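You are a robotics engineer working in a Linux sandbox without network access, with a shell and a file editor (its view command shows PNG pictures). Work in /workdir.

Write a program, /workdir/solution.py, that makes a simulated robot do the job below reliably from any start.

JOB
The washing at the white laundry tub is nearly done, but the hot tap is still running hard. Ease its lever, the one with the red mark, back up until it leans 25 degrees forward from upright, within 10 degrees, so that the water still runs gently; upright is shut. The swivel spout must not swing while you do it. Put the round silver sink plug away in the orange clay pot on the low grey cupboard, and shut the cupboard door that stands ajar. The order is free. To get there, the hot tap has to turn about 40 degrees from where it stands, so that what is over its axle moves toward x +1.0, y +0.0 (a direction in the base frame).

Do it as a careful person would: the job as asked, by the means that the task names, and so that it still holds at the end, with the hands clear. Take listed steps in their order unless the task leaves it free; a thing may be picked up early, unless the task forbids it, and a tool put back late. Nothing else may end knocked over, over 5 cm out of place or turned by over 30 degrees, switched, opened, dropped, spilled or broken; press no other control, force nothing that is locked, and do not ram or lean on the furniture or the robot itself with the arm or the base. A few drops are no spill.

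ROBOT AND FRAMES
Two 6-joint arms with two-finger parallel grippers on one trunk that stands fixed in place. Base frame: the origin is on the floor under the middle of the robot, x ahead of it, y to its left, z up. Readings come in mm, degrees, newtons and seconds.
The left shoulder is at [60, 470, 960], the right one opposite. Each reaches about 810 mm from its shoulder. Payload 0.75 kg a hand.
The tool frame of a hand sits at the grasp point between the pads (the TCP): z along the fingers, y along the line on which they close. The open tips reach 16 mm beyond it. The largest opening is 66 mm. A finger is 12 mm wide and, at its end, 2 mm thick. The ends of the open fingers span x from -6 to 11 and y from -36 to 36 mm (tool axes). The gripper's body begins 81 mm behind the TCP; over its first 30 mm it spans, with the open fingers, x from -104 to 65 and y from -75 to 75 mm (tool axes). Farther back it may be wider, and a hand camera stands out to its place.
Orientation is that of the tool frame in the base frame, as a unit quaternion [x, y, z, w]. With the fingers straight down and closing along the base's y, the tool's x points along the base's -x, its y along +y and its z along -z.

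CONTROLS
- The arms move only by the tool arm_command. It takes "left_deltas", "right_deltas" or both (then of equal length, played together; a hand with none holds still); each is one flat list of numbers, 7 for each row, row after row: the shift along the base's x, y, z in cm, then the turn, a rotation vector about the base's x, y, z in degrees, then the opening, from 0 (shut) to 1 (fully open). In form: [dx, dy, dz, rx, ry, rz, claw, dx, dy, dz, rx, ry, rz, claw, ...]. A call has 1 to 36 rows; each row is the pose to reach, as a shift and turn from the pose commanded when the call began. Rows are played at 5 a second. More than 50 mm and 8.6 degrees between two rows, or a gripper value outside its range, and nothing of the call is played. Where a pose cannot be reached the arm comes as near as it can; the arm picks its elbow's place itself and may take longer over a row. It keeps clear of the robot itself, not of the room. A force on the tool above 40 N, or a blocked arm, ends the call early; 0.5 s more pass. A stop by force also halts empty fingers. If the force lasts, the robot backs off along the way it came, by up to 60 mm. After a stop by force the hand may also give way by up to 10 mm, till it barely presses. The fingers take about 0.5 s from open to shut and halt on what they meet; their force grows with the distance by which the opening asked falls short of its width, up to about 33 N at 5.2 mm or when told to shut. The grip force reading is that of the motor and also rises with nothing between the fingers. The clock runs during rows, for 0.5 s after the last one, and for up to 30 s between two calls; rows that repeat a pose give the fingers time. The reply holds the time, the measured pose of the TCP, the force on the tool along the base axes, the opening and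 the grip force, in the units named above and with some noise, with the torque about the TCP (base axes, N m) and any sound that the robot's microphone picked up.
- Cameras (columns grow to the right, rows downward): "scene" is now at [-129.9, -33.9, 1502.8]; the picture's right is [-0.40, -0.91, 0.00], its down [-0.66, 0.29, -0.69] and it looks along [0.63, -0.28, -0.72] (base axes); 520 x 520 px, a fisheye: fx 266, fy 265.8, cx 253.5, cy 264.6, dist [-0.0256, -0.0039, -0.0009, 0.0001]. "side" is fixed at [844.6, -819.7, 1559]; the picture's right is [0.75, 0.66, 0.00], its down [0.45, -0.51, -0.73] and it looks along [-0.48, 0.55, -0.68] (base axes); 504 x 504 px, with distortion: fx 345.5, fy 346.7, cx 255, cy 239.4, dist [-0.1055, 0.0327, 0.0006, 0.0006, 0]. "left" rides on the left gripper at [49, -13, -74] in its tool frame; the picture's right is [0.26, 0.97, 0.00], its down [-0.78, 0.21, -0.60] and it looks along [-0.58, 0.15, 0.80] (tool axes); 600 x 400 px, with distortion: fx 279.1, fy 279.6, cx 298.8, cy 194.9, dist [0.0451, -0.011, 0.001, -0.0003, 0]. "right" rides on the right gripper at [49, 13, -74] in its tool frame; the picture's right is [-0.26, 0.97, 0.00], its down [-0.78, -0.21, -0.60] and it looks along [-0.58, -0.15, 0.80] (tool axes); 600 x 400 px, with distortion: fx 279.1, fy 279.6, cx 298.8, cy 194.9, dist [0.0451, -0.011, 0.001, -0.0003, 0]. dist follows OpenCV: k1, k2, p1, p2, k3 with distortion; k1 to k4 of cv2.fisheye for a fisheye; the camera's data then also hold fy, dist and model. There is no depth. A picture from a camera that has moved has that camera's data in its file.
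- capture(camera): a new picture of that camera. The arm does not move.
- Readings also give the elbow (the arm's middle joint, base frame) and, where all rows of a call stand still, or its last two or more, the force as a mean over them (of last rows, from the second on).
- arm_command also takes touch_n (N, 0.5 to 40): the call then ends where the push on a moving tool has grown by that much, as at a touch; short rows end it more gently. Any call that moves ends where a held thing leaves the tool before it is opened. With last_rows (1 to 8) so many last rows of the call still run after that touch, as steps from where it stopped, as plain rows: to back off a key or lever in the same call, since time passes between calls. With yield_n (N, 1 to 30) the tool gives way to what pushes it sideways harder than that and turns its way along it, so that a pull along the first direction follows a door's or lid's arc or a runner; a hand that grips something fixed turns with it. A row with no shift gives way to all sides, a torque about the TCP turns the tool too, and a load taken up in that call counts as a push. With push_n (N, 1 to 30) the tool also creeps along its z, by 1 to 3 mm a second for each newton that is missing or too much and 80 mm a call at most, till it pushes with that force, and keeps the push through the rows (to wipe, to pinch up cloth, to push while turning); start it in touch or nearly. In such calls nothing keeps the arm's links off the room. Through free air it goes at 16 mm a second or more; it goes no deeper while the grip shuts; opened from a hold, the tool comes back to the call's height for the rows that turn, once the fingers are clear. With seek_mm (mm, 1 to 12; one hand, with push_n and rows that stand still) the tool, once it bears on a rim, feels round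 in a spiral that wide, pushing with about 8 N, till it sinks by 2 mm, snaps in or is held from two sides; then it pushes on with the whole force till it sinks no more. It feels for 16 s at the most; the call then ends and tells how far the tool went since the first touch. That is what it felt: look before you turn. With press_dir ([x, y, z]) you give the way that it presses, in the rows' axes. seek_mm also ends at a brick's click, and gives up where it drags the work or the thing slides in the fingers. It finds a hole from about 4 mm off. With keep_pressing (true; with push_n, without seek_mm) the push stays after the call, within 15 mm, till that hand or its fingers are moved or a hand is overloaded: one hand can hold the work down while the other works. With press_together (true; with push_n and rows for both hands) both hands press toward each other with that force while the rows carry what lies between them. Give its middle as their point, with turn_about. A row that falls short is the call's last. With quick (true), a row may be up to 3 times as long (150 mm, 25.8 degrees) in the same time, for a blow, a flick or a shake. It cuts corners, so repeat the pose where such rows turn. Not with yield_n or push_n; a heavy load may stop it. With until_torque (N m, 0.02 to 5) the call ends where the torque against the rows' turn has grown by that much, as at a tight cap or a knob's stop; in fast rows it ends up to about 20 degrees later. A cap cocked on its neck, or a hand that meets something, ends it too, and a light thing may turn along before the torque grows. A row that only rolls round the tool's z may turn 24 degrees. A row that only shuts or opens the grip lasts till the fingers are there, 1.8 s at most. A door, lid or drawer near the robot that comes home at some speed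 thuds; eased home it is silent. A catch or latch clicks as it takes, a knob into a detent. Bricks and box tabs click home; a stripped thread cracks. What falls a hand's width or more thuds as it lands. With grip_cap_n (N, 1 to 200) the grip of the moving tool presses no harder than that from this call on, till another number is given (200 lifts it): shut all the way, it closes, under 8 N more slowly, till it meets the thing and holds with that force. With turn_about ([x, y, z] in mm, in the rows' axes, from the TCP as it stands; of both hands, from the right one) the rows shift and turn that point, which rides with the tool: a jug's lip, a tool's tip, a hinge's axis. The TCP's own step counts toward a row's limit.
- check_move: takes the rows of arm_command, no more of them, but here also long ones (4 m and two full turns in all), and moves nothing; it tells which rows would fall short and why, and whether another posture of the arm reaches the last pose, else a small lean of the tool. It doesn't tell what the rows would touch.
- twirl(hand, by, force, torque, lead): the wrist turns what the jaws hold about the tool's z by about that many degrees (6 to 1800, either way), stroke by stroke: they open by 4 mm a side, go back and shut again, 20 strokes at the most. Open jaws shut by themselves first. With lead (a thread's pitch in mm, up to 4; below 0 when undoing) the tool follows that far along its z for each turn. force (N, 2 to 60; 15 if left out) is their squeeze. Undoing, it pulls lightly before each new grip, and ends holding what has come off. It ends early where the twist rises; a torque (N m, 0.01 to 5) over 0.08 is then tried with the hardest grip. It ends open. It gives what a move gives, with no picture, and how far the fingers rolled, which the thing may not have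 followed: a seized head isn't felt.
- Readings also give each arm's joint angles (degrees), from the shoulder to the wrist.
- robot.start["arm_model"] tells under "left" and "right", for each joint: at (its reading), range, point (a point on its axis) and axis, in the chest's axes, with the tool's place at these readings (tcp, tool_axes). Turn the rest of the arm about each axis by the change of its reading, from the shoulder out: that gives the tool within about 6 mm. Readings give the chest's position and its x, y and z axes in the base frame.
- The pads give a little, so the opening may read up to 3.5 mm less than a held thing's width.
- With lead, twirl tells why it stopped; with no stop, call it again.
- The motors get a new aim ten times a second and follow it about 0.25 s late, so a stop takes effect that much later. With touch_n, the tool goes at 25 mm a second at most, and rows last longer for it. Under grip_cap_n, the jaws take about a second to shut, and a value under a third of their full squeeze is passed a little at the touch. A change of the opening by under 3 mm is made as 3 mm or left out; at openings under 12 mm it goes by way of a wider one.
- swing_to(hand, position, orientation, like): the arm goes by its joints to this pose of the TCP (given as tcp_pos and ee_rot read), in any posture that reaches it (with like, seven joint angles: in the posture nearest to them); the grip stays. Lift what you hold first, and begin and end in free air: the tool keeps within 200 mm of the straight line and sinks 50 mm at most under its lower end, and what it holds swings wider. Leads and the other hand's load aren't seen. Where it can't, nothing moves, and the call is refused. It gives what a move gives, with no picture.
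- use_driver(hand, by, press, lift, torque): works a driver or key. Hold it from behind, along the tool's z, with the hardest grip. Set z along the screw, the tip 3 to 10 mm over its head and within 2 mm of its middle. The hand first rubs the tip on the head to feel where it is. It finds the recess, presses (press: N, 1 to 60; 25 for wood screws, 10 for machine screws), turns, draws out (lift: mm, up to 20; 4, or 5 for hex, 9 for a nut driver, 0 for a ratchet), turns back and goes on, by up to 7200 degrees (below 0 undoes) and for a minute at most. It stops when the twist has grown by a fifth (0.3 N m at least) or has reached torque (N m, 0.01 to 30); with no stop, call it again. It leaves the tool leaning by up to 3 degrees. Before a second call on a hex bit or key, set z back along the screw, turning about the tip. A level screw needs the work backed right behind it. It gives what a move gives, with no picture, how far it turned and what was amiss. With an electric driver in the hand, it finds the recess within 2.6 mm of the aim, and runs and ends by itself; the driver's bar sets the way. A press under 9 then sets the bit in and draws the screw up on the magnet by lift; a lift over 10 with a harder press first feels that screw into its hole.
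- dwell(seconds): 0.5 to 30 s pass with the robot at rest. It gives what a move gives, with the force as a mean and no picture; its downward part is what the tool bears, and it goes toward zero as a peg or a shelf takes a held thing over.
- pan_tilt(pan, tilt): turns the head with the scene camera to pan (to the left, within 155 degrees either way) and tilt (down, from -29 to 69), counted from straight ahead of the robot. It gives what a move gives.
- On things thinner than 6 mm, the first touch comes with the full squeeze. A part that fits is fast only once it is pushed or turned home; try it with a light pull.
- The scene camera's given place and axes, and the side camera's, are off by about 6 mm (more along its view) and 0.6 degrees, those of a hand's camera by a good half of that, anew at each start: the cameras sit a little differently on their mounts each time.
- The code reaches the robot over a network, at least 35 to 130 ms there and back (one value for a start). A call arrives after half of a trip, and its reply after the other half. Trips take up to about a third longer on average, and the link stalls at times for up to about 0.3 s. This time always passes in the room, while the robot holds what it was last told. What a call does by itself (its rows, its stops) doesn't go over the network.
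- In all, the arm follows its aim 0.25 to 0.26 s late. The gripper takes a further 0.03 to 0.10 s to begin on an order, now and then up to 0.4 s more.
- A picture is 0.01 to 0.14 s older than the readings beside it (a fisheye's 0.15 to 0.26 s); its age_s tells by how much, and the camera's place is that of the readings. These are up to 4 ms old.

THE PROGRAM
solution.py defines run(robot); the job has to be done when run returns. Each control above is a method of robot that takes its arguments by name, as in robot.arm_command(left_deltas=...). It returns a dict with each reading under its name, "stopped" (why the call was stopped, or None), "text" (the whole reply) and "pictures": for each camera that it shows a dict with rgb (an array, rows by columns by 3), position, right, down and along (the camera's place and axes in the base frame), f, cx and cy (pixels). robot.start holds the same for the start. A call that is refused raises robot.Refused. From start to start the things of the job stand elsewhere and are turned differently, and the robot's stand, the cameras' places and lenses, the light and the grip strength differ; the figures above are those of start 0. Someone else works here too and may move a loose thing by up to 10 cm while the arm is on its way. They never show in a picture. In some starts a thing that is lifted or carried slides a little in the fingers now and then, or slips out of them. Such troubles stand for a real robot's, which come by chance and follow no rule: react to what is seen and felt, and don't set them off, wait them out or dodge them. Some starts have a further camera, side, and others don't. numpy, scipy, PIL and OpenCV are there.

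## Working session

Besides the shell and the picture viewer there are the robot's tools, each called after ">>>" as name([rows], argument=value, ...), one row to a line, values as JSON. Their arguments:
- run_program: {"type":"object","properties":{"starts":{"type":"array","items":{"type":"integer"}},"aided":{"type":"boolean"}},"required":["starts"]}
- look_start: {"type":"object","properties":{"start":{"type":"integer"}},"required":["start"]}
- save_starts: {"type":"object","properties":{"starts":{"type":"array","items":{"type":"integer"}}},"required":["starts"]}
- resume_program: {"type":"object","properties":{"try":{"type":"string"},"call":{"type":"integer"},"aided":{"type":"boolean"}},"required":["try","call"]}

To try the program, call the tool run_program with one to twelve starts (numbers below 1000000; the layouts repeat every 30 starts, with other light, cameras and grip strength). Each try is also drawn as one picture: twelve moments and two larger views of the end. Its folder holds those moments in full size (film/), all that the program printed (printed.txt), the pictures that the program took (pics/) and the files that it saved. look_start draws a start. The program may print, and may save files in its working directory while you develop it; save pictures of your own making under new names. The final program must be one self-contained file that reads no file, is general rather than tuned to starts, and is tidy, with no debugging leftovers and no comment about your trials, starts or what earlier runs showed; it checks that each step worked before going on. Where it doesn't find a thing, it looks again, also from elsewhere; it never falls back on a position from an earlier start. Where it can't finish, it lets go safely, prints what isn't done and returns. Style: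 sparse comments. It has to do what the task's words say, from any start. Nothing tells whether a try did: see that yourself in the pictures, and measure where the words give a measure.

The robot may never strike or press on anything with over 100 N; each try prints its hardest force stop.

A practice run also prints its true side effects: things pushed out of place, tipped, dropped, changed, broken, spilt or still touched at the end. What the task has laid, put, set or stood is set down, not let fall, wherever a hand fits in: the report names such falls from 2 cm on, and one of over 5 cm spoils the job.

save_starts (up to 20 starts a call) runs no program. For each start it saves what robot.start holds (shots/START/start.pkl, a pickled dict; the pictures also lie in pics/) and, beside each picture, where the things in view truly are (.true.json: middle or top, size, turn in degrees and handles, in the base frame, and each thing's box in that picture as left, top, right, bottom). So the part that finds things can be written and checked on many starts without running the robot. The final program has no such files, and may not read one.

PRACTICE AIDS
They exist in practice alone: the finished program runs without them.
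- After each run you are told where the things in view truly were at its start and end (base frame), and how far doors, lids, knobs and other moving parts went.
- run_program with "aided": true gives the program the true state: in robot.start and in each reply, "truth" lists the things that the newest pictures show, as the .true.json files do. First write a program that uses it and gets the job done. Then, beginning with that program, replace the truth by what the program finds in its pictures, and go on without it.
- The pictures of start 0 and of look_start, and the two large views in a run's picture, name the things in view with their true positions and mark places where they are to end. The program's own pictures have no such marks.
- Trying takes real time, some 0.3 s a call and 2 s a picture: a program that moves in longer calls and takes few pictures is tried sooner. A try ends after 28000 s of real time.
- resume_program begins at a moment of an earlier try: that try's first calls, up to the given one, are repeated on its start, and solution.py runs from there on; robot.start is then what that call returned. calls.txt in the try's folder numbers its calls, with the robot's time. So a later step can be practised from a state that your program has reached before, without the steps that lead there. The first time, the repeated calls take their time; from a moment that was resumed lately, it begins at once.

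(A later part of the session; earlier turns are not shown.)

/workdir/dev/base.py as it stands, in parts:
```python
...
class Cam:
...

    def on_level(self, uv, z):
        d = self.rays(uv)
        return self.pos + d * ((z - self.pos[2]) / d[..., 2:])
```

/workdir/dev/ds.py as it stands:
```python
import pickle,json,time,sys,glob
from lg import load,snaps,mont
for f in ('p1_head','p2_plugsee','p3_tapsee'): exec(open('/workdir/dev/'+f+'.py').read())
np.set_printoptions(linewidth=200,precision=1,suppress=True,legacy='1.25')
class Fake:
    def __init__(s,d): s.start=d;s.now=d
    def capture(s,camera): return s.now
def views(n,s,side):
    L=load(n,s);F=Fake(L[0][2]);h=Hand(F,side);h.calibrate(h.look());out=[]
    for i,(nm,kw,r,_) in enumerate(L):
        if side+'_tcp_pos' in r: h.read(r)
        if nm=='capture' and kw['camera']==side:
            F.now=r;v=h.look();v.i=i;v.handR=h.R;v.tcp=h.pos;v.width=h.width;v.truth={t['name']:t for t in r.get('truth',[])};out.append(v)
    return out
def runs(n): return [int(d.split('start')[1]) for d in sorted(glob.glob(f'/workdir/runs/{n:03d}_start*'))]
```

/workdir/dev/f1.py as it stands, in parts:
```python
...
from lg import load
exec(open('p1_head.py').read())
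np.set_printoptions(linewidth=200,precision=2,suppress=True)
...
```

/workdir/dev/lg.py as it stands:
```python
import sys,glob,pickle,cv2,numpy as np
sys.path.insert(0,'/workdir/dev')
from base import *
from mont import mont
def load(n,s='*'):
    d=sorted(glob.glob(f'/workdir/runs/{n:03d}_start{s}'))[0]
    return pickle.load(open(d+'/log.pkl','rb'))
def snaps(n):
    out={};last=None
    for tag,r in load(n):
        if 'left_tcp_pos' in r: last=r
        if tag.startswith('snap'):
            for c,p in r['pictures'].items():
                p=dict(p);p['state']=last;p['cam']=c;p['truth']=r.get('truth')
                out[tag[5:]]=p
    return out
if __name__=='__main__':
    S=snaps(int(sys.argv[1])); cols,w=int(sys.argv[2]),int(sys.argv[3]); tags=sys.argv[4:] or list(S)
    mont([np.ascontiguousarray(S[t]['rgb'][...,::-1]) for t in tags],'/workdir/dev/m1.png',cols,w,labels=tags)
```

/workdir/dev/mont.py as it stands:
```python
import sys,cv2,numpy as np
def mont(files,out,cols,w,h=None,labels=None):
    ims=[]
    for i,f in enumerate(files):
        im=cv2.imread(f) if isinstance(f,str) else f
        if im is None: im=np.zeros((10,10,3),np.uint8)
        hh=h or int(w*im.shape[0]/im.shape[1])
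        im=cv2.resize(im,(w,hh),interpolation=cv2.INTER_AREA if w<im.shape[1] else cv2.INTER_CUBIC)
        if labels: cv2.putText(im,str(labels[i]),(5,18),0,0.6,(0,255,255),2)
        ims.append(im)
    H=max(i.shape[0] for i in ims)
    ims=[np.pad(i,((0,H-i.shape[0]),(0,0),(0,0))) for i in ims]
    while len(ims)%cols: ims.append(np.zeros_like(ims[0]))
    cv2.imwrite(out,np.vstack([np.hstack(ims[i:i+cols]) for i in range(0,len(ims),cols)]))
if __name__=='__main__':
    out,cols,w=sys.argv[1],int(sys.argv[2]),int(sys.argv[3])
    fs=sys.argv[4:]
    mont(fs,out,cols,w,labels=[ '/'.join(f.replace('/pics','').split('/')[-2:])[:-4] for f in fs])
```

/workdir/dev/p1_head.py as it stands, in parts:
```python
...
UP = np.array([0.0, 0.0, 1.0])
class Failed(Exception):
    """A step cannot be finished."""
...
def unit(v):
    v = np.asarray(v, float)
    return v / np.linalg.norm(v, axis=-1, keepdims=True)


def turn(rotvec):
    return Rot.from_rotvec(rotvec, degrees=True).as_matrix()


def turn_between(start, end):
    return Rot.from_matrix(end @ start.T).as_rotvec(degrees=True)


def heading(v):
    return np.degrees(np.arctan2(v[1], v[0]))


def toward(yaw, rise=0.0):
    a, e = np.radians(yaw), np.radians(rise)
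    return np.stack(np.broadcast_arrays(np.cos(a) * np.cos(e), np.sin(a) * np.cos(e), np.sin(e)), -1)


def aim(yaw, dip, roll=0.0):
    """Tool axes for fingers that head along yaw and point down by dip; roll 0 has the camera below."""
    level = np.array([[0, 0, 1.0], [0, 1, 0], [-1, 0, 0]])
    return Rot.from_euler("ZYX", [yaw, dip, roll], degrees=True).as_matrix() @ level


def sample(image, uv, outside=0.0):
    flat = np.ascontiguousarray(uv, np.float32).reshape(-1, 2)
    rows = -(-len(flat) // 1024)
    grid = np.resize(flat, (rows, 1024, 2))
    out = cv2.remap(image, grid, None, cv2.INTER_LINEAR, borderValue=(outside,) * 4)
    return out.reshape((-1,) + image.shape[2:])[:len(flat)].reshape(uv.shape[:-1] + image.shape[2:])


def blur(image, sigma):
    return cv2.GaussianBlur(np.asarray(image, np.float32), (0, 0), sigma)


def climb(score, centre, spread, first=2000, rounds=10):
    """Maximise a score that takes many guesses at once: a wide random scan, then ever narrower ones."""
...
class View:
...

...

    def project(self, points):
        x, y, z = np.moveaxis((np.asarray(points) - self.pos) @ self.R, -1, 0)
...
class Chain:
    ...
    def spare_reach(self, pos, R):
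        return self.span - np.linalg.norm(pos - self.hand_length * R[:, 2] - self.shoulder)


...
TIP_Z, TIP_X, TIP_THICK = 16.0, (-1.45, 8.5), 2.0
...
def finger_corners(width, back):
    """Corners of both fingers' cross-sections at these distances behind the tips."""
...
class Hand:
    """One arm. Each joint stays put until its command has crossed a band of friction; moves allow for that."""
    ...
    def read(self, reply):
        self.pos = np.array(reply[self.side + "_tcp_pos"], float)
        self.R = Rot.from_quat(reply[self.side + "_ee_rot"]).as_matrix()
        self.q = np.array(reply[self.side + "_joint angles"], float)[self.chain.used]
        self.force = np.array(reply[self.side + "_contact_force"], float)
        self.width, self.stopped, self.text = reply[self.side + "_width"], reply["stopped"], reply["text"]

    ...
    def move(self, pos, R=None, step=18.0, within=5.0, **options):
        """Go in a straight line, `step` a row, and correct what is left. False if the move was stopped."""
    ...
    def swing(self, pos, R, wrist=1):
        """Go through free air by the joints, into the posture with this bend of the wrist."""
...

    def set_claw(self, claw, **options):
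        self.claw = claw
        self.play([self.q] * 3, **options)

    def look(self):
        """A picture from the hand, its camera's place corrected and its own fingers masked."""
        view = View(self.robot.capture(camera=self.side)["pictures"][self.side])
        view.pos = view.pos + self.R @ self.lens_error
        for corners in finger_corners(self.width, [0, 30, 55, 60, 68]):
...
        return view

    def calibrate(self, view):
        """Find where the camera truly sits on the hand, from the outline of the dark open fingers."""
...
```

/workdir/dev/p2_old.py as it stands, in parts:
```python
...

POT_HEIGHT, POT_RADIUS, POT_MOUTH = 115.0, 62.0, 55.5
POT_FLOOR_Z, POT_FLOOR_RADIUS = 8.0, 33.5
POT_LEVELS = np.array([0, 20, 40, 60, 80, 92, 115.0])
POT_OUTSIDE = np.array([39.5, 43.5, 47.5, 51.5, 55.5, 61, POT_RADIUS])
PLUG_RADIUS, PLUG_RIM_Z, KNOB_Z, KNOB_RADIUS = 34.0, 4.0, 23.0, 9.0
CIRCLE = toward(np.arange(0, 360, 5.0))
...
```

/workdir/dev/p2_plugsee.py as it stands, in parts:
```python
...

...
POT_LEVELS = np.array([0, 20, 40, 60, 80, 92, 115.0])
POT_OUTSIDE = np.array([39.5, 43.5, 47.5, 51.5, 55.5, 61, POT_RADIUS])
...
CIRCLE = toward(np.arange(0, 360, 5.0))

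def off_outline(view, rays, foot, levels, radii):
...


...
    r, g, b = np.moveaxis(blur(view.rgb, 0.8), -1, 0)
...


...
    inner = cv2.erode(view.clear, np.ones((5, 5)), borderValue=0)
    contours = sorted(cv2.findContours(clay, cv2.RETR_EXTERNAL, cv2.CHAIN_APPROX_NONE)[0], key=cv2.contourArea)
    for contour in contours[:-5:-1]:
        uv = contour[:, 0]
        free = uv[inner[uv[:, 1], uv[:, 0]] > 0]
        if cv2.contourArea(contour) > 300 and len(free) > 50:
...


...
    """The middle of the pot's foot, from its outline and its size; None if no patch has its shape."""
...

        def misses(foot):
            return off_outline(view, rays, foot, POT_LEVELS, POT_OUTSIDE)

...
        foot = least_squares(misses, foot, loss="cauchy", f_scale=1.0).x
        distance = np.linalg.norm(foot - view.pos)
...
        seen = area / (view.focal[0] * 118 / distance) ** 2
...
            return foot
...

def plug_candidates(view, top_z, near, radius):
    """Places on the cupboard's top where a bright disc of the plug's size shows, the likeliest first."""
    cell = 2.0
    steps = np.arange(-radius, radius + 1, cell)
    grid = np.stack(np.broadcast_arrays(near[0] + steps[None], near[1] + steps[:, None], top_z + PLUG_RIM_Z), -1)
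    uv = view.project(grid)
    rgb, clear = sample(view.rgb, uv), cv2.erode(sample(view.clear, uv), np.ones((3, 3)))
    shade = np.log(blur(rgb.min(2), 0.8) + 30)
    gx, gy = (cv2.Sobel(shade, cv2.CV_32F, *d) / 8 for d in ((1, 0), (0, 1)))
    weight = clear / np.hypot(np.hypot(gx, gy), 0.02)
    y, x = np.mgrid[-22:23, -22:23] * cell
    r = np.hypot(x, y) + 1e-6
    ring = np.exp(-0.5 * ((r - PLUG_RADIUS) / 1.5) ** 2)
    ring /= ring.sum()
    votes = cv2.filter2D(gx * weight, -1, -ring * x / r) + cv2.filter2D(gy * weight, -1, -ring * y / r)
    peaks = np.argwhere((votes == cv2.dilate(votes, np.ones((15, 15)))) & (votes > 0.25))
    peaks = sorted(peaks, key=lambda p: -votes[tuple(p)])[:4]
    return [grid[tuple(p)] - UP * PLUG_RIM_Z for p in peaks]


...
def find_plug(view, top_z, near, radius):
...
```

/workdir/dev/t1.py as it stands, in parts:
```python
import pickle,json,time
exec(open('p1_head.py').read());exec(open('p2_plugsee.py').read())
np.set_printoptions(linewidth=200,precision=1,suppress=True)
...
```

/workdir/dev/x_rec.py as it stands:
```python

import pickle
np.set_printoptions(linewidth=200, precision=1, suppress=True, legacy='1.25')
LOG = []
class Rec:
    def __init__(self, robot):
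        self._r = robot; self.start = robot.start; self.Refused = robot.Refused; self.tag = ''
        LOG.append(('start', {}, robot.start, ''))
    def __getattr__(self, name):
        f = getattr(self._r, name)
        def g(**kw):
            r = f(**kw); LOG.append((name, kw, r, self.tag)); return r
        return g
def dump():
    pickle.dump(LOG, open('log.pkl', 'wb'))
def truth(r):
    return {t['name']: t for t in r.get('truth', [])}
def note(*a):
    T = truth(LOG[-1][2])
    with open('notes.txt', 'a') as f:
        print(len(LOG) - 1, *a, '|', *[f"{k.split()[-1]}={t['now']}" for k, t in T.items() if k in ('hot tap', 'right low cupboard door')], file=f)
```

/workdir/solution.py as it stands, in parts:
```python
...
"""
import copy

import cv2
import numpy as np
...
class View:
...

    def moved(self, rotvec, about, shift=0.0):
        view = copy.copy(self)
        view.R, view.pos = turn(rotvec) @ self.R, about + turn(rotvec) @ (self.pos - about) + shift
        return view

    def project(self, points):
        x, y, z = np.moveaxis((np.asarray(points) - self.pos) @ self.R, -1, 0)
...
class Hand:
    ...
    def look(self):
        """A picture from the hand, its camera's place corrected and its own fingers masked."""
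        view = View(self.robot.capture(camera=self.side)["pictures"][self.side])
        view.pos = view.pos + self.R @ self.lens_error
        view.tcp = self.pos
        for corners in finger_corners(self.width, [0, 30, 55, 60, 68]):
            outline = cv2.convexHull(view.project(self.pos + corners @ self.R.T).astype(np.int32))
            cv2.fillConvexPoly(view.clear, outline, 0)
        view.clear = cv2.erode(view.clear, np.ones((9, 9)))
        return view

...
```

```bash
cd /workdir/dev; cp p2_plugsee.py p2_old.py; python3 - <<'E'
s=open('p2_plugsee.py').read()
a=s.index('def off_outline');b=s.index('def plug_candidates')
new='''def off_outline(view, rays, foot, levels, radii):
    """How far rays pass outside a round upright thing that stands at foot (or at each of many)."""
    foot = np.asarray(foot)[..., None, None, :]
    reach = (foot[..., 2] + levels - view.pos[2]) / np.minimum(rays[:, 2:], -0.05)
    x, y = (view.pos[k] + rays[:, k, None] * reach - foot[..., k] for k in (0, 1))
    return ((np.hypot(x, y) - radii) * np.abs(rays[:, 2:]) ** 0.5).min(-1)


def clay_colour(view):
    r, g, b = np.moveaxis(blur(view.rgb, 0.8), -1, 0)
    return ((r - g) / (r + g + 20) > 0.125) & (g > 0.95 * b)


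def clay_patches(view):
    """Pixels of the free outline, the middle and the area of each clay-coloured patch, largest first."""
    clay = cv2.morphologyEx((clay_colour(view) * view.clear).astype(np.uint8), cv2.MORPH_OPEN, np.ones((3, 3)))
    inner = cv2.erode(view.clear, np.ones((5, 5)), borderValue=0)
    contours = sorted(cv2.findContours(clay, cv2.RETR_EXTERNAL, cv2.CHAIN_APPROX_NONE)[0], key=cv2.contourArea)
    for contour in contours[:-5:-1]:
        uv = contour[:, 0]
        free = uv[inner[uv[:, 1], uv[:, 0]] > 0]
        if cv2.contourArea(contour) > 300 and len(free) > 50:
            yield free + 0.5 * unit(free - uv.mean(0)), uv.mean(0), cv2.contourArea(contour)


def find_pot(view):
    """The middle of the pot's foot, from its outline and its size; None if no patch has its shape."""
    for outline, middle, area in clay_patches(view):
        rays = view.rays(outline[::len(outline) // 200 + 1])

        def misses(foot):
            return off_outline(view, rays, foot, POT_LEVELS, POT_OUTSIDE)

        foot = view.pos + view.rays(middle) * view.focal[0] * 118 / area**0.5 - UP * POT_HEIGHT / 2
        foot = least_squares(misses, foot, loss="soft_l1", f_scale=2.0).x
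        foot = least_squares(misses, foot, loss="cauchy", f_scale=1.0).x
        distance = np.linalg.norm(foot - view.pos)
        fitting = np.mean(np.abs(misses(foot)) < 1.5 + distance / 250)
        seen = area / (view.focal[0] * 118 / distance) ** 2
        if fitting > 0.6 and seen > 0.6 and distance < 900:
            return foot
    return None


def follow_pot(view, foot):
    """The pot near this place and on its level, from whatever part of its outline shows; or None."""
    outlines = [outline for outline, _, _ in clay_patches(view)]
    if not outlines:
        return None
    outline = np.vstack(outlines)
    every = len(outline) // 150 + 1
    rays = view.rays(outline[::every])

    def score(shifts):
        miss = off_outline(view, rays, foot + shifts, POT_LEVELS, POT_OUTSIDE)
        return (np.exp(-(miss / 2.5) ** 2) - (miss > 6)).sum(-1)

    shift, fit = climb(score, np.zeros(3), [130, 130, 6], first=4000)
    arc = fit * every * np.linalg.norm(foot + shift + UP * POT_HEIGHT - view.pos) / view.focal[0]
    view.dbg = (shift[2], arc)  #DEV
    return foot + shift * [1, 1, 0] if arc > 70 and abs(shift[2]) < 25 else None


def plug_in_pot(view, foot):
    """Whether a view down into the pot shows something of the plug's size there that is not clay."""
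    mouth = np.zeros_like(view.clear)
    cv2.fillConvexPoly(mouth, view.project(foot + UP * POT_HEIGHT + CIRCLE * (POT_MOUTH - 8)).astype(np.int32), 1)
    other = (mouth * view.clear * ~clay_colour(view)).astype(np.uint8)
    area = cv2.morphologyEx(other, cv2.MORPH_OPEN, np.ones((7, 7))).sum()
    share = area * (np.linalg.norm(foot + UP * POT_FLOOR_Z - view.pos) / view.focal[0]) ** 2 / (np.pi * PLUG_RADIUS**2)
    view.dbg = share  #DEV
    return 0.4 < share < 1.6


'''
s=s[:a]+new+s[b:]
s=s.replace("POT_FLOOR_Z, POT_FLOOR_RADIUS = 8.0, 33.5\n","").replace("POT_HEIGHT, POT_RADIUS, POT_MOUTH = 115.0, 62.0, 55.5","POT_HEIGHT, POT_RADIUS, POT_MOUTH, POT_FLOOR_Z = 115.0, 62.0, 55.5, 8.0")
s=s.replace("PLUG_RADIUS, PLUG_RIM_Z, KNOB_Z, KNOB_RADIUS = 34.0, 4.0, 23.0, 9.0","PLUG_RADIUS, PLUG_RIM_Z, KNOB_Z = 34.0, 4.0, 23.0")
open('p2_plugsee.py','w').write(s)
s=open('p1_head.py').read()
s=s.replace('''    def moved(self, rotvec, about, shift=0.0):
        view = copy.copy(self)
        view.R, view.pos = turn(rotvec) @ self.R, about + turn(rotvec) @ (self.pos - about) + shift
        return view

''','''    def hide(self, points):
        """Mark what lies behind the hull of these points as hidden."""
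        hidden = cv2.fillConvexPoly(np.zeros_like(self.clear), cv2.convexHull(self.project(points).astype(np.int32)), 1)
        self.clear *= 1 - cv2.dilate(hidden, np.ones((9, 9)))

''').replace("import copy\n\n","")
s=s.replace('''        view.tcp = self.pos
        for corners in finger_corners(self.width, [0, 30, 55, 60, 68]):
            outline = cv2.convexHull(view.project(self.pos + corners @ self.R.T).astype(np.int32))
            cv2.fillConvexPoly(view.clear, outline, 0)
        view.clear = cv2.erode(view.clear, np.ones((9, 9)))
''','''        for corners in finger_corners(self.width, [0, 30, 55, 60, 68]):
            view.hide(self.pos + corners @ self.R.T)
''')
s=s.replace('''

    def on_level(self, uv, z):
        d = self.rays(uv)
        return self.pos + d * (z - self.pos[2]) / d[..., 2:]
''','\n')
open('p1_head.py','w').write(s)
E
cat > d5.py <<'E'
exec(open('ds.py').read())
for s in range(20):
    d=pickle.load(open(f'/workdir/shots/{s}/start.pkl','rb'))
    F=Fake(d);h=Hand(F,'left');h.calibrate(h.look());v=h.look()
    T={t['name']:np.array(t['centre']) for f in glob.glob(f'/workdir/shots/{s}/pics/*.true.json') for t in json.load(open(f))['things']}
    pot=find_pot(v);plug=find_plug(v,pot[2],pot,350)
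    print(s,pot-T['clay pot']+[0,0,58],None if plug is None else plug-T['plug']+[0,0,13])
for s in (0,6):
    for v in views(6,s,'left')[2:]:
        pot=np.array(v.truth['clay pot']['centre'] if 'clay pot' in v.truth else [614,60,0.]);pot[2]=800
        if v.width<25: v.hide(v.tcp+v.handR@[2,0,7]-UP*19+CIRCLE*37)
        t=time.time();v.dbg=None;p=follow_pot(v,pot+[40,-30,0]);dbg=v.dbg
        print(s,v.i,v.tcp,None if p is None else p-pot,np.round(dbg,1) if dbg else '',round(time.time()-t,2), (plug_in_pot(v,p),round(v.dbg,2)) if p is not None and v.width>25 else '')
E
python3 d5.py
```

```text
0 [ 4.  -2.8  3.3] [ 28.2   1.9 -10.3]
1 [ 8.1 42.6  3. ] [ 11.   38.3 -14.8]
2 [ 5.5  4.  -1. ] [ 22.6  10.7 -13.5]
3 [14.8 -5.7 20.1] [25.4 -1.7  8. ]
4 [ 7.4 -7.1  7. ] [  6.2  -6.4 -19.6]
5 [19.5 33.8  6. ] [18.4 38.8  2.6]
6 [-5.5  0.4 -9.1] [  6.8   6.4 -38.2]
7 [9.3 5.3 8.1] [23.3 10.5 -4. ]
8 [12.1 15.3  9.7] [17.3 17.8 -7.4]
9 [11.7 19.5 13.2] [16.5 20.5 -4.6]
10 [ 5.3 17.7 -1.2] [ 24.4  26.9 -11.7]
11 [-6.5 -6.7 -6.1] [  6.4  -0.7 -28.7]
12 [-16.8 -27.9 -14.1] [ 18.1 -27.1 -50. ]
13 [-2.5 -2.8 -0.8] [ 25.4   8.6 -31.4]
14 [ -0.4  12.8 -18.3] [  9.9  20.4 -27.6]
15 [  7.5 -11.1  12.2] [18.1 -8.4 -4.1]
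16 [-14.9 -29.9  -6. ] [ 21.2 -26.4 -51.5]
17 [13.5 17.4  5. ] [18.1 24.9  0.1]
18 [8.  8.3 9. ] [ 23.7  12.7 -17.7]
19 [ 8.9 21.6  8.5] [ 23.6  33.  -11.1]
0 4 [635.5 210.3 993.4] [-7.1 11.   0. ] [ -5.4 242.8] 0.15 (False, 0.0)
0 7 [637.4 223.6 927.2] [-7.3 12.7  0. ] [  0.9 107.5] 0.12 (False, 0.0)
0 9 [639.5 219.3 860.1] None [ 0.9 36.1] 0.14 
0 11 [638.6 215.7 838.2] None [ 3.5 48.8] 0.12 
0 13 [638.9 213.1 824. ] None [-5.5 34.2] 0.11 
0 15 [639.2 212.8 823.8] None [-5.  49.5] 0.11 
0 18 [640.3 214.7 970.1] [-7.5 13.2  0. ] [ -0.4 145.3] 0.14 
0 21 [597.7  66.8 970.5] [-0.4  3.5  0. ] [ -3.4 211.4] 0.18 
0 24 [598.1  67.  914.7] [-1.4  0.9  0. ] [ -4.5 137.1] 0.18 
0 26 [598.6  67.4 914.3] [2.3 5.3 0. ] [ 1.2 86.9] 0.2 (True, 0.43)
0 29 [597.3  67.8 994.4] [-0.7  5.2  0. ] [ -2.8 291.3] 0.16 (True, 0.69)
6 4 [506.  185.5 968.4] [ 6.9 -8.1  0. ] [  1.7 174.4] 0.15 (False, 0.0)
6 7 [537.5 181.5 928.4] [ 6.2 -4.8  0. ] [  5.1 165.1] 0.17 (False, 0.0)
6 9 [536.3 184.6 867.6] [ 7.6 -2.8  0. ] [ 1.6 96. ] 0.12 (False, 0.0)
6 11 [536.  188.9 844.1] None [ 3.5 23.2] 0.14 
6 13 [537.2 190.8 829. ] None [ 2.7 11.8] 0.08 
6 15 [537.4 191.4 828.5] None [-3.4 11.9] 0.07 
6 17 [534.8 193.6 975.4] [  6.4 -11.3   0. ] [  1.2 212.9] 0.18 
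6 19 [610.8  72.8 994.8] [-0.9 -8.2  0. ] [  2.8 108.3] 0.17 
6 23 [607.9  76.7 940.6] [-0.4 -3.5  0. ] [  4.5 214. ] 0.17 
6 25 [608.1  76.7 940.1] [-0.3 -3.4  0. ] [  4.4 221.8] 0.19 (True, 0.65)
6 28 [ 606.5   76.5 1022.4] [-0.4 -9.6  0. ] [  3.9 298.4] 0.2 (True, 0.73)
```

```bash
cd /workdir/dev; cat > p4_doorsee.py <<'E'
# ---------------------------------------------------------------- seeing the door

DOOR_WIDTH, DOOR_STANDS_OUT = 400.0, 20.0


def longest_edge(view, pot, yaws, contrast, wanted):
    """Ends and normal of the longest line before the pot, on its level, that shows a contrast; or None.

    contrast is given a function that tells the brightness at some distances beyond each point of the lines.
    """
    offsets, lengths = np.arange(-560, 40, 2.0), np.arange(-450, 451, 10.0)
    shade, best, most = np.log(blur(view.rgb.mean(2), 0.7) + 20), None, 6
    for yaw in yaws:
        points = pot + toward(yaw) * offsets[:, None, None] + toward(yaw + 90) * lengths[:, None]
        uv = view.project(points)
        flat, clear = sample(shade, uv), cv2.erode(sample(view.clear, uv), np.ones((25, 1))) > 0.99
        votes = np.tanh(20 * contrast(lambda *mm: np.array([np.roll(flat, -d // 2, 0) for d in mm]))) - 0.35
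        total = np.cumsum(np.where(wanted(points), np.where(clear, votes, -0.01), -1), 1)
        runs = total - np.minimum.accumulate(total, 1)
        row, end = np.unravel_index(runs.argmax(), runs.shape)
        if runs[row, end] > most:
            best, most = (points[row, [total[row, :end + 1].argmin(), end]], toward(yaw)), runs[row, end]
    view.dbg = most  #DEV
    return best


def find_front(view, pot):
    """The front edge of the cupboard's top: from there on it is bright and plain."""
    return longest_edge(view, pot, np.arange(-40, 41.0),
                        lambda at: at(*range(4, 32, 2)).min(0) - at(-2, -4).min(0),
                        lambda points: np.abs(points[..., 1] - pot[1]) < 230)


def find_strip(view, pot, wanted):
    """The outer edge of a door's top, which shows as a bright strip."""
    return longest_edge(view, pot, np.arange(-75, 76.0),
                        lambda at: at(4, 8, 12).min(0) - np.maximum(at(-4)[0], at(18, 20, 22, 24).min(0)), wanted)


class Door:
    """A door's top: its hinge, the heading of the way through it when shut, and how far it stands open."""

    def __init__(self, hinge, yaw, hinged_right, angle):
        self.hinge, self.yaw, self.sense, self.angle = hinge, yaw, 1 if hinged_right else -1, angle

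    def through(self, angle):
        return toward(self.yaw + self.sense * angle)

    def along(self, angle):
        return self.sense * np.cross(UP, self.through(angle))

    def spans(self, points, angle):
        return np.abs((points - self.hinge) @ self.along(angle) - DOOR_WIDTH / 2) < DOOR_WIDTH / 2 - 50


def see_door(view, pot, known=None):
    """The door that stands ajar, or else the known door as it stands now; or None."""
    front = find_front(view, pot)
    note('front', front, view.dbg)  #DEV
    if front is None:
        return None

    def gap(points):
        return (front[0][0] - points) @ front[1] - DOOR_STANDS_OUT

    strip = find_strip(view, pot, lambda p: (gap(p) > -10) & known.spans(p, 0) if known else gap(p) > 15)
    note('strip', strip, view.dbg)  #DEV
    if strip is None:
        return None
    (inner, outer), through = sorted(strip[0], key=gap), strip[1]
    if known:
        middle = (inner + outer) / 2
        angle = np.degrees(np.arctan2(gap(middle), (middle - known.hinge) @ known.along(0)))
        return Door(known.hinge, known.yaw, known.sense > 0, angle)
    along, angle = unit(outer - inner), np.degrees(np.arcsin(min(gap(outer) / DOOR_WIDTH, 1)))
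    sense = np.sign(np.cross(through, along)[2])
    yaw = heading(through) - sense * angle
    return Door(outer - DOOR_WIDTH * along, yaw, sense > 0, angle) if abs(yaw - heading(front[1])) < 12 else None


E
cat > p6_cupboard.py <<'E'
# ---------------------------------------------------------------- the door

PUSH_RADIUS, PUSH_DEPTH = 290.0, 38.0
FINGERTIP = np.array([TIP_X[1], 0, TIP_Z])


def survey(hand, find, name):
    """Look down on the cupboard from one place after another until find(view, pot) has a result."""
    for offset in ((215, -385, 140), (230, -280, 170), (230, -470, 170), (340, -330, 200), (300, -120, 200)):
        hand.swing(hand.chain.shoulder + offset, aim(0, 90))
        view = hand.look()
        pot = find_pot(view)
        found = None if pot is None else find(view, pot)
        note('survey', name, pot, vars(found) if isinstance(found, Door) else found)  #DEV
        if found is not None:
            return found, pot
    raise Failed(f"{name} is not to be seen")


def from_above(hand, point, dip, lead):
    """Tool axes with the camera on top. Heading off the arm's line by lead keeps the wrist's roll in its range."""
    return aim(heading(point - hand.chain.shoulder) + lead, dip, 180)


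def push_door(hand, door, pot, beyond):
    """Lower the shut fingers before the door and push it along its arc until its catch clicks."""
    def pose(angle, out, up=-PUSH_DEPTH, steepest=85):
        point = door.hinge + PUSH_RADIUS * door.along(angle) - out * door.through(angle) + up * UP
        R = from_above(hand, point, min(60 + angle, steepest), 25)
        return point - R @ FINGERTIP, R

    def off_door(points):
        return (points - door.hinge) @ door.through(door.angle)

    hand.swing(*pose(door.angle, 70, 200, 62))
    hand.move(*pose(door.angle, 70, 100, 62), within=10)
    strip = find_strip(hand.look(), pot, lambda p: door.spans(p, door.angle) & (np.abs(off_door(p)) < 55))
    note('near strip', strip, None if strip is None else off_door(strip[0]))  #DEV
    if strip is None:
        return
    door.hinge = door.hinge + off_door(strip[0].mean(0)) * door.through(door.angle)
    hand.set_claw(0.0)
    angle = door.angle
    if hand.move(*pose(angle, 35, 25)) and hand.move(*pose(angle, 35), step=10):
        for angle in np.linspace(door.angle, 0, int(door.angle / 5) + 2)[1:]:
            hand.move(*pose(angle, 0), step=7, within=np.inf)
            note('push', round(angle, 1), hand.pos, hand.q, hand.force, hand.stopped, 'click' in hand.text)  #DEV
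            if hand.stopped or "click" in hand.text:
                break
        else:
            hand.move(*pose(0, -beyond), step=3, within=np.inf, touch_n=25)
            note('press', hand.pos, hand.force, hand.stopped, 'click' in hand.text)  #DEV
    hand.move(hand.pos - 20 * door.through(angle), within=10)
    hand.rise(door.hinge[2] + 180)
    hand.set_claw(1.0)


def shut_door(hand):
    door, pot = survey(hand, see_door, "the door that stands ajar")
    for beyond in (10, 20, 30):
        push_door(hand, door, pot, beyond)
        door, pot = survey(hand, lambda view, pot: see_door(view, pot, door), "the door")
        if door.angle < 2:
            return
    raise Failed(f"the door stands open by {door.angle:.0f} degrees")


# ---------------------------------------------------------------- the plug

KNOB_IN_TOOL = np.array([2.0, 0, 6.5])
LET_GO = 0.45


def box(*spans):
    grid = np.meshgrid(*(np.linspace(a, b, int((b - a) / 8) + 2) for a, b in spans))
    return np.stack(grid, -1).reshape(-1, 3)


def clearance(pos, R, claw, pot):
    """The least distance between the hand at this pose and the pot's wall."""
    body = np.vstack([*finger_corners(66 * claw, np.arange(0, 98, 3)),
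                      box((-104, 30), (-75, 75), (-111, -81)), box((30, 68), (-33, 7), (-111, -64))])
    points = pos + body @ R.T - pot
    section = np.c_[np.hypot(points[:, 0], points[:, 1]), points[:, 2]] - [POT_OUTSIDE[0] - 3.5, 0]
    wall = np.array([POT_RADIUS - POT_OUTSIDE[0], POT_HEIGHT - 3])
    nearest = np.clip(section @ wall / (wall @ wall), 0, 1)[:, None] * wall
    return np.linalg.norm(section - nearest, axis=1).min() - 4


def on_knob(foot, R):
    """Where the TCP is when it holds the plug's knob with the plug's foot here."""
    return foot + UP * KNOB_Z - R @ KNOB_IN_TOOL


def steepest(hand, foot, lead):
    """The steepest tool axes with which the arm can hold the plug at this place."""
    for dip in range(80, 28, -2):
        R = from_above(hand, foot, dip, lead)
        if hand.chain.spare_reach(on_knob(foot, R), R) > 12:
            return R
    raise Failed("the pot is out of reach")


def choose_grip(hand, plug, pot):
    """The lead and the tool axes for the grip that keeps the hand clear of the pot."""
    options = []
    for lead in (-12, 12, -25, 25, -40, 40, -60, 60, -80, 80):
        for dip in (52, 60, 68, 76):
            R = from_above(hand, plug, dip, lead)
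            if min(hand.chain.spare_reach(on_knob(plug + UP * h, R), R) for h in (0, 160)) > 8:
                room = clearance(on_knob(plug, R), R, 1.0, pot)
                options.append((min(room, 25) - 0.05 * abs(lead) - 0.2 * abs(dip - 60), lead, dip))
    if not options:
        raise Failed("the plug is out of reach")
    _, lead, dip = max(options)
    note('grip choice', max(options))  #DEV
    return lead, from_above(hand, plug, dip, lead)


def grip_plug(hand, plug, pot):
    """Come down on the plug's knob and grip it. Gives the plug, the pot and the hand's lead, or None."""
    for _ in range(4):
        lead, R = choose_grip(hand, plug, pot)
        hand.swing(on_knob(plug + UP * 160, R), R)
        for height in (110, 50, 18, 0, 0):
            view = hand.look()
            before, plug = plug, find_plug(view, plug[2], plug, 150)
            if plug is None:
                note('plug lost', height)  #DEV
                return None
            pot = np.r_[pot[:2], plug[2]]
            seen = follow_pot(view, pot)
            pot = pot if seen is None else seen
            room = clearance(on_knob(plug, R), R, 1.0, pot)
            note('approach', height, plug, seen, round(room), hand.pos, hand.q, hand.force)  #DEV
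            if np.linalg.norm((plug - before)[:2]) > 10 + height / 6 or room < 4:
                break
            if not hand.move(on_knob(plug + UP * height, R), R, step=12, within=3 + height / 20):
                break
        else:
            hand.set_claw(0.0)
            note('gripped', hand.width)  #DEV
            return (plug, pot, lead) if holds_plug(hand) else None
        hand.rise(plug[2] + 180)
    return None


def holds_plug(hand):
    return hand.claw == 0 and 8 < hand.width < 30


def carry(hand, foot, R, **options):
    """Bring the held plug's foot to this place. False if the plug is lost or the way is blocked."""
    for _ in range(2):
        arrived = hand.move(on_knob(foot, R), R, **options)
        note('carry', foot, hand.pos - on_knob(foot, R), hand.width, hand.q, hand.force, hand.stopped)  #DEV
        if arrived or not holds_plug(hand):
            break
    return arrived and holds_plug(hand)


def pot_beside_plug(hand, pot):
    view = hand.look()
    knob = hand.pos + hand.R @ KNOB_IN_TOOL
    view.hide(knob - UP * (KNOB_Z - PLUG_RIM_Z) + CIRCLE * (PLUG_RADIUS + 3))
    seen = follow_pot(view, pot)
    note('pot', seen, getattr(view, 'dbg', None))  #DEV
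    return seen


def lower_plug(hand, plug, pot, lead):
    """Lift the plug over the pot, lower it as far as the hand fits in and let go. Gives the pot, or None."""
    over = UP * (POT_HEIGHT + 18)
    away = unit(plug - pot) * max(0, POT_RADIUS + PLUG_RADIUS + 15 - np.linalg.norm(plug - pot))
    if not carry(hand, plug + away + over, hand.R, step=12):
        return None
    for _ in range(4):
        R = steepest(hand, pot + over, np.sign(lead) * 12)
        depths = (h for h in range(12, 110, 2) if clearance(on_knob(pot + UP * h, R), R, LET_GO, pot) > 4)
        for height in (over, UP * (POT_HEIGHT - 12), UP * next(depths, 110)):
            if not carry(hand, pot + height, R, step=12 if height is over else 7, within=3):
                return None
            seen = pot_beside_plug(hand, pot)
            before, pot = pot, pot if seen is None else seen
            if np.linalg.norm(pot - before) > 10 or (seen is None and height is over):
                break
        else:
            hand.set_claw(LET_GO)
            return pot
        hand.rise(on_knob(pot + over, R)[2])
        if seen is None:
            carry(hand, pot + over + UP * 50 - 90 * unit(R[:, 2] * [1, 1, 0]), R)
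            pot = pot_beside_plug(hand, pot)
            if pot is None:
                break
    return None


def put_back(hand, plug):
    """Set the plug down where it was taken from."""
    R = steepest(hand, plug + UP * 160, turn_between(from_above(hand, hand.pos, 60, 0), hand.R)[2])
    hand.rise(on_knob(plug + UP * (POT_HEIGHT + 18), R)[2])
    if carry(hand, plug + UP * (POT_HEIGHT + 18), R):
        carry(hand, plug, R, step=8)


def check_pot(hand, pot):
    """Look into the pot from above: is the plug in it?"""
    for lead, height in ((12, 190), (30, 230)):
        R = steepest(hand, pot + UP * height, lead)
        hand.swing(on_knob(pot + UP * height, R), R)
        view = hand.look()
        seen = follow_pot(view, pot)
        if seen is not None:
            ok = plug_in_pot(view, seen); note('check', seen, view.dbg, ok)  #DEV
            return plug_in_pot(view, seen)
    return False


def stow_plug(hand):
    for _ in range(5):
        plug, pot = survey(hand, lambda view, pot: find_plug(view, pot[2], pot, 380), "the plug")
        gripped = grip_plug(hand, plug, pot)
        if gripped:
            plug, pot, lead = gripped
            try:
                seen = lower_plug(hand, plug, pot, lead)
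                pot = pot if seen is None else seen
            finally:
                if holds_plug(hand):
                    put_back(hand, plug)
        hand.set_claw(max(hand.claw, LET_GO))
        hand.rise(pot[2] + 190)
        hand.set_claw(1.0)
        if gripped and check_pot(hand, pot):
            return
    raise Failed("the plug could not be brought into the pot")


E
cat > x8.py <<'E'
def run(robot):
    robot = Rec(robot)
    try:
        hand = Hand(robot, 'left')
        note('cal', hand.calibrate(hand.look()), hand.lens_error)
        shut_door(hand)
        stow_plug(hand)
    finally:
        dump()
E
python3 - <<'E'
s=open('p1_head.py').read()
s=s.replace('''    def set_claw(self''','''    def rise(self, z):
        """Go straight up to at least this height, drawing in as far as the arm's reach asks for."""
        goal = np.r_[self.pos[:2], max(z, self.pos[2])]
        while self.chain.spare_reach(goal, self.R) < min(8, self.chain.spare_reach(self.pos, self.R)):
            goal[:2] -= 2 * unit(goal[:2] - self.chain.shoulder[:2])
        for _ in range(3):
            if self.pos[2] < z - 8:
                self.move(goal, step=15, within=8)

    def set_claw(self''')
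open('p1_head.py','w').write(s)
s=open('x_rec.py').read()
s=s.replace("""if k in ('hot tap', 'right low cupboard door')], file=f)""","""if k in ('hot tap', 'right low cupboard door')], *[f"{k[-4:]}={np.array(t['centre'])}" + (f"/{t['tilt']}" if t.get('tilt') else '') for k, t in T.items() if k in ('plug', 'clay pot')], file=f)""")
open('x_rec.py','w').write(s)
E
cat p1_head.py p2_plugsee.py p4_doorsee.py p6_cupboard.py x_rec.py x8.py > ../solution.py; python3 -c "import ast;ast.parse(open('../solution.py').read())"
```

```text
(no output)
```

>>> run_program(starts=[1,11,14], aided=true)

```text
start 1: the program crashed; ended at 31 s after 18 calls; force stops 0; side effects: none; picture: runs/011_start1/film.png
truly, at the start (base frame, mm): hot tap middle [815.0, -466.0, 919.0], turned to 65.0 degrees (shut 0.0, open 85.0); plug middle [513.0, 110.0, 813.0], turned 87.0 degrees; clay pot middle [634.0, 10.0, 858.0], turned -180.0 degrees; right low cupboard door middle [391.0, -4.0, 441.0], turned to 25.0 degrees (shut 0.0, open 108.0); tap spout middle [756.0, -530.0, 1130.0], turned to 0.0 degrees (shut 0.0, open 60.0)
truly, at the end (base frame, mm): hot tap middle [815.0, -466.0, 919.0], turned to 65.0 degrees (shut 0.0, open 85.0); plug middle [513.0, 110.0, 813.0], turned 87.0 degrees; clay pot middle [634.0, 10.0, 858.0], turned -180.0 degrees; right low cupboard door middle [391.0, -4.0, 441.0], turned to 25.0 degrees (shut 0.0, open 108.0); tap spout middle [756.0, -530.0, 1130.0], turned to 0.0 degrees (shut 0.0, open 60.0)
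truly, parts that move: hot tap turns from 0 (shut) to 85 (open) degrees: 65 at the start, 65 to 65 on the way, 65 at the end; right low cupboard door turns from 0 (shut) to 108 (open) degrees: 25 at the start, 25 to 25 on the way, 25 at the end; tap spout turns from 0 (shut) to 60 (open) degrees: 0 at the start, 0 to 0 on the way, 0 at the end
Traceback (most recent call last):
  File "solution.py", line 771, in run
    shut_door(hand)
    ~~~~~~~~~^^^^^^
  File "solution.py", line 570, in shut_door
    raise Failed(f"the door stands open by {door.angle:.0f} degrees")
<run_path>.Failed: the door stands open by 23 degrees

start 11: the program crashed; ended at 30 s after 18 calls; force stops 0; side effects: none; picture: runs/011_start11/film.png
truly, at the start (base frame, mm): hot tap middle [815.0, -366.0, 919.0], turned to 65.0 degrees (shut 0.0, open 85.0); plug middle [520.0, 193.0, 813.0], turned 167.0 degrees; clay pot middle [570.0, 74.0, 858.0], turned -180.0 degrees; right low cupboard door middle [391.0, 96.0, 441.0], turned to 25.0 degrees (shut 0.0, open 108.0); tap spout middle [756.0, -430.0, 1130.0], turned to 0.0 degrees (shut 0.0, open 60.0); sponge middle [570.0, -36.0, 816.0]
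truly, at the end (base frame, mm): hot tap middle [815.0, -366.0, 919.0], turned to 65.0 degrees (shut 0.0, open 85.0); plug middle [520.0, 193.0, 813.0], turned 167.0 degrees; clay pot middle [570.0, 74.0, 858.0], turned -180.0 degrees; right low cupboard door middle [391.0, 96.0, 441.0], turned to 25.0 degrees (shut 0.0, open 108.0); tap spout middle [756.0, -430.0, 1130.0], turned to 0.0 degrees (shut 0.0, open 60.0); sponge middle [570.0, -36.0, 816.0]
truly, parts that move: hot tap turns from 0 (shut) to 85 (open) degrees: 65 at the start, 65 to 65 on the way, 65 at the end; right low cupboard door turns from 0 (shut) to 108 (open) degrees: 25 at the start, 25 to 25 on the way, 25 at the end; tap spout turns from 0 (shut) to 60 (open) degrees: 0 at the start, 0 to 0 on the way, 0 at the end
Traceback (most recent call last):
  File "solution.py", line 771, in run
    shut_door(hand)
    ~~~~~~~~~^^^^^^
  File "solution.py", line 570, in shut_door
    raise Failed(f"the door stands open by {door.angle:.0f} degrees")
<run_path>.Failed: the door stands open by 23 degrees

start 14: the program crashed; ended at 30 s after 18 calls; force stops 0; side effects: none; picture: runs/011_start14/film.png
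truly, at the start (base frame, mm): hot tap middle [815.0, -417.0, 919.0], turned to 65.0 degrees (shut 0.0, open 85.0); plug middle [602.0, 172.0, 813.0], turned -88.0 degrees; clay pot middle [618.0, 60.0, 858.0], turned 180.0 degrees; right low cupboard door middle [391.0, 46.0, 441.0], turned to 25.0 degrees (shut 0.0, open 108.0); tap spout middle [756.0, -480.0, 1130.0], turned to 0.0 degrees (shut 0.0, open 60.0)
truly, at the end (base frame, mm): hot tap middle [815.0, -417.0, 919.0], turned to 65.0 degrees (shut 0.0, open 85.0); plug middle [602.0, 172.0, 813.0], turned -88.0 degrees; clay pot middle [618.0, 60.0, 858.0], turned 180.0 degrees; right low cupboard door middle [391.0, 46.0, 441.0], turned to 25.0 degrees (shut 0.0, open 108.0); tap spout middle [756.0, -480.0, 1130.0], turned to 0.0 degrees (shut 0.0, open 60.0)
truly, parts that move: hot tap turns from 0 (shut) to 85 (open) degrees: 65 at the start, 65 to 65 on the way, 65 at the end; right low cupboard door turns from 0 (shut) to 108 (open) degrees: 25 at the start, 25 to 25 on the way, 25 at the end; tap spout turns from 0 (shut) to 60 (open) degrees: 0 at the start, 0 to 0 on the way, 0 at the end
Traceback (most recent call last):
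  File "solution.py", line 771, in run
    shut_door(hand)
    ~~~~~~~~~^^^^^^
  File "solution.py", line 570, in shut_door
    raise Failed(f"the door stands open by {door.angle:.0f} degrees")
<run_path>.Failed: the door stands open by 27 degrees
```

```bash
cd /workdir/dev; head -8 ../runs/011_start1/notes.txt | cut -c1-250; python3 - <<'E'
from lg import *
ims=[]
for s in (1,11,14):
    L=load(11,s)
    C=[np.ascontiguousarray(r['pictures']['left']['rgb'][...,::-1]) for nm,k,r,_ in L if nm=='capture']
    ims.append(C[2])
mont(ims,'m1.png',3,600)
E
```

```text
1 cal True [ 1.3 -3.1 -1.7] | tap=65.0 door=25.0 plug=[513. 110. 813.]  pot=[634.  10. 858.]
3 front (array([[499.2,  -7.3, 803.2],
       [479.6, 272. , 803.2]]), array([1. , 0.1, 0. ])) 18.136223 | tap=65.0 door=25.0 plug=[513. 110. 813.]  pot=[634.  10. 858.]
3 strip (array([[391.8,  15.4, 803.2],
       [299.6, 181.6, 803.2]]), array([0.9, 0.5, 0. ])) 12.349995 | tap=65.0 door=25.0 plug=[513. 110. 813.]  pot=[634.  10. 858.]
3 survey the door that stands ajar [645.3  53.1 803.2] {'hinge': array([ 493.6, -168.2,  803.2]), 'yaw': 4.504771857159067, 'sense': 1, 'angle': 24.495228142840936} | tap=65.0 door=25.0 plug=[513. 110. 813.]  pot=[634.  10. 858.]
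6 near strip None None | tap=65.0 door=25.0 plug=[513. 110. 813.]  pot=[634.  10. 858.]
8 front (array([[487.6,  -9.4, 802. ],
```

View /workdir/dev/m1.png

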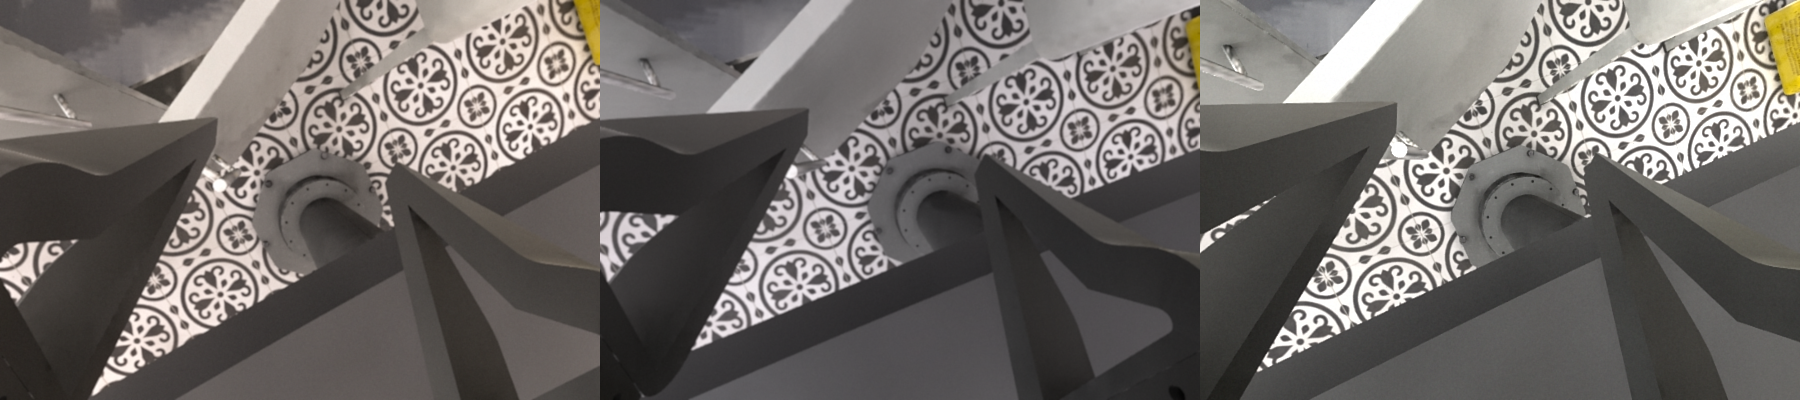

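```bash
cd /workdir/dev; python3 - <<'E'
s=open('p6_cupboard.py').read()
s=s.replace('''        R = from_above(hand, point, min(60 + angle, steepest), 25)''','''        R = from_above(hand, point, dip or min(60 + angle, 85), lead)''')
s=s.replace("def pose(angle, out, up=-PUSH_DEPTH, steepest=85):","def pose(angle, out, up=-PUSH_DEPTH, dip=None, lead=25):")
s=s.replace('''    hand.swing(*pose(door.angle, 70, 200, 62))
    hand.move(*pose(door.angle, 70, 100, 62), within=10)
''','''    hand.swing(*pose(door.angle, 55, 210, 45, 40))
    hand.move(*pose(door.angle, 55, 140, 45, 40), within=10)
''')
open('p6_cupboard.py','w').write(s)
s=open('x_rec.py').read()
s=s.replace("print(len(LOG) - 1, *a,","print(len(LOG) - 1, *[' '.join(str(x).replace('array', '').split()) for x in a],")
open('x_rec.py','w').write(s)
E
cat p1_head.py p2_plugsee.py p4_doorsee.py p6_cupboard.py x_rec.py x8.py > ../solution.py
```

```text
(no output)
```

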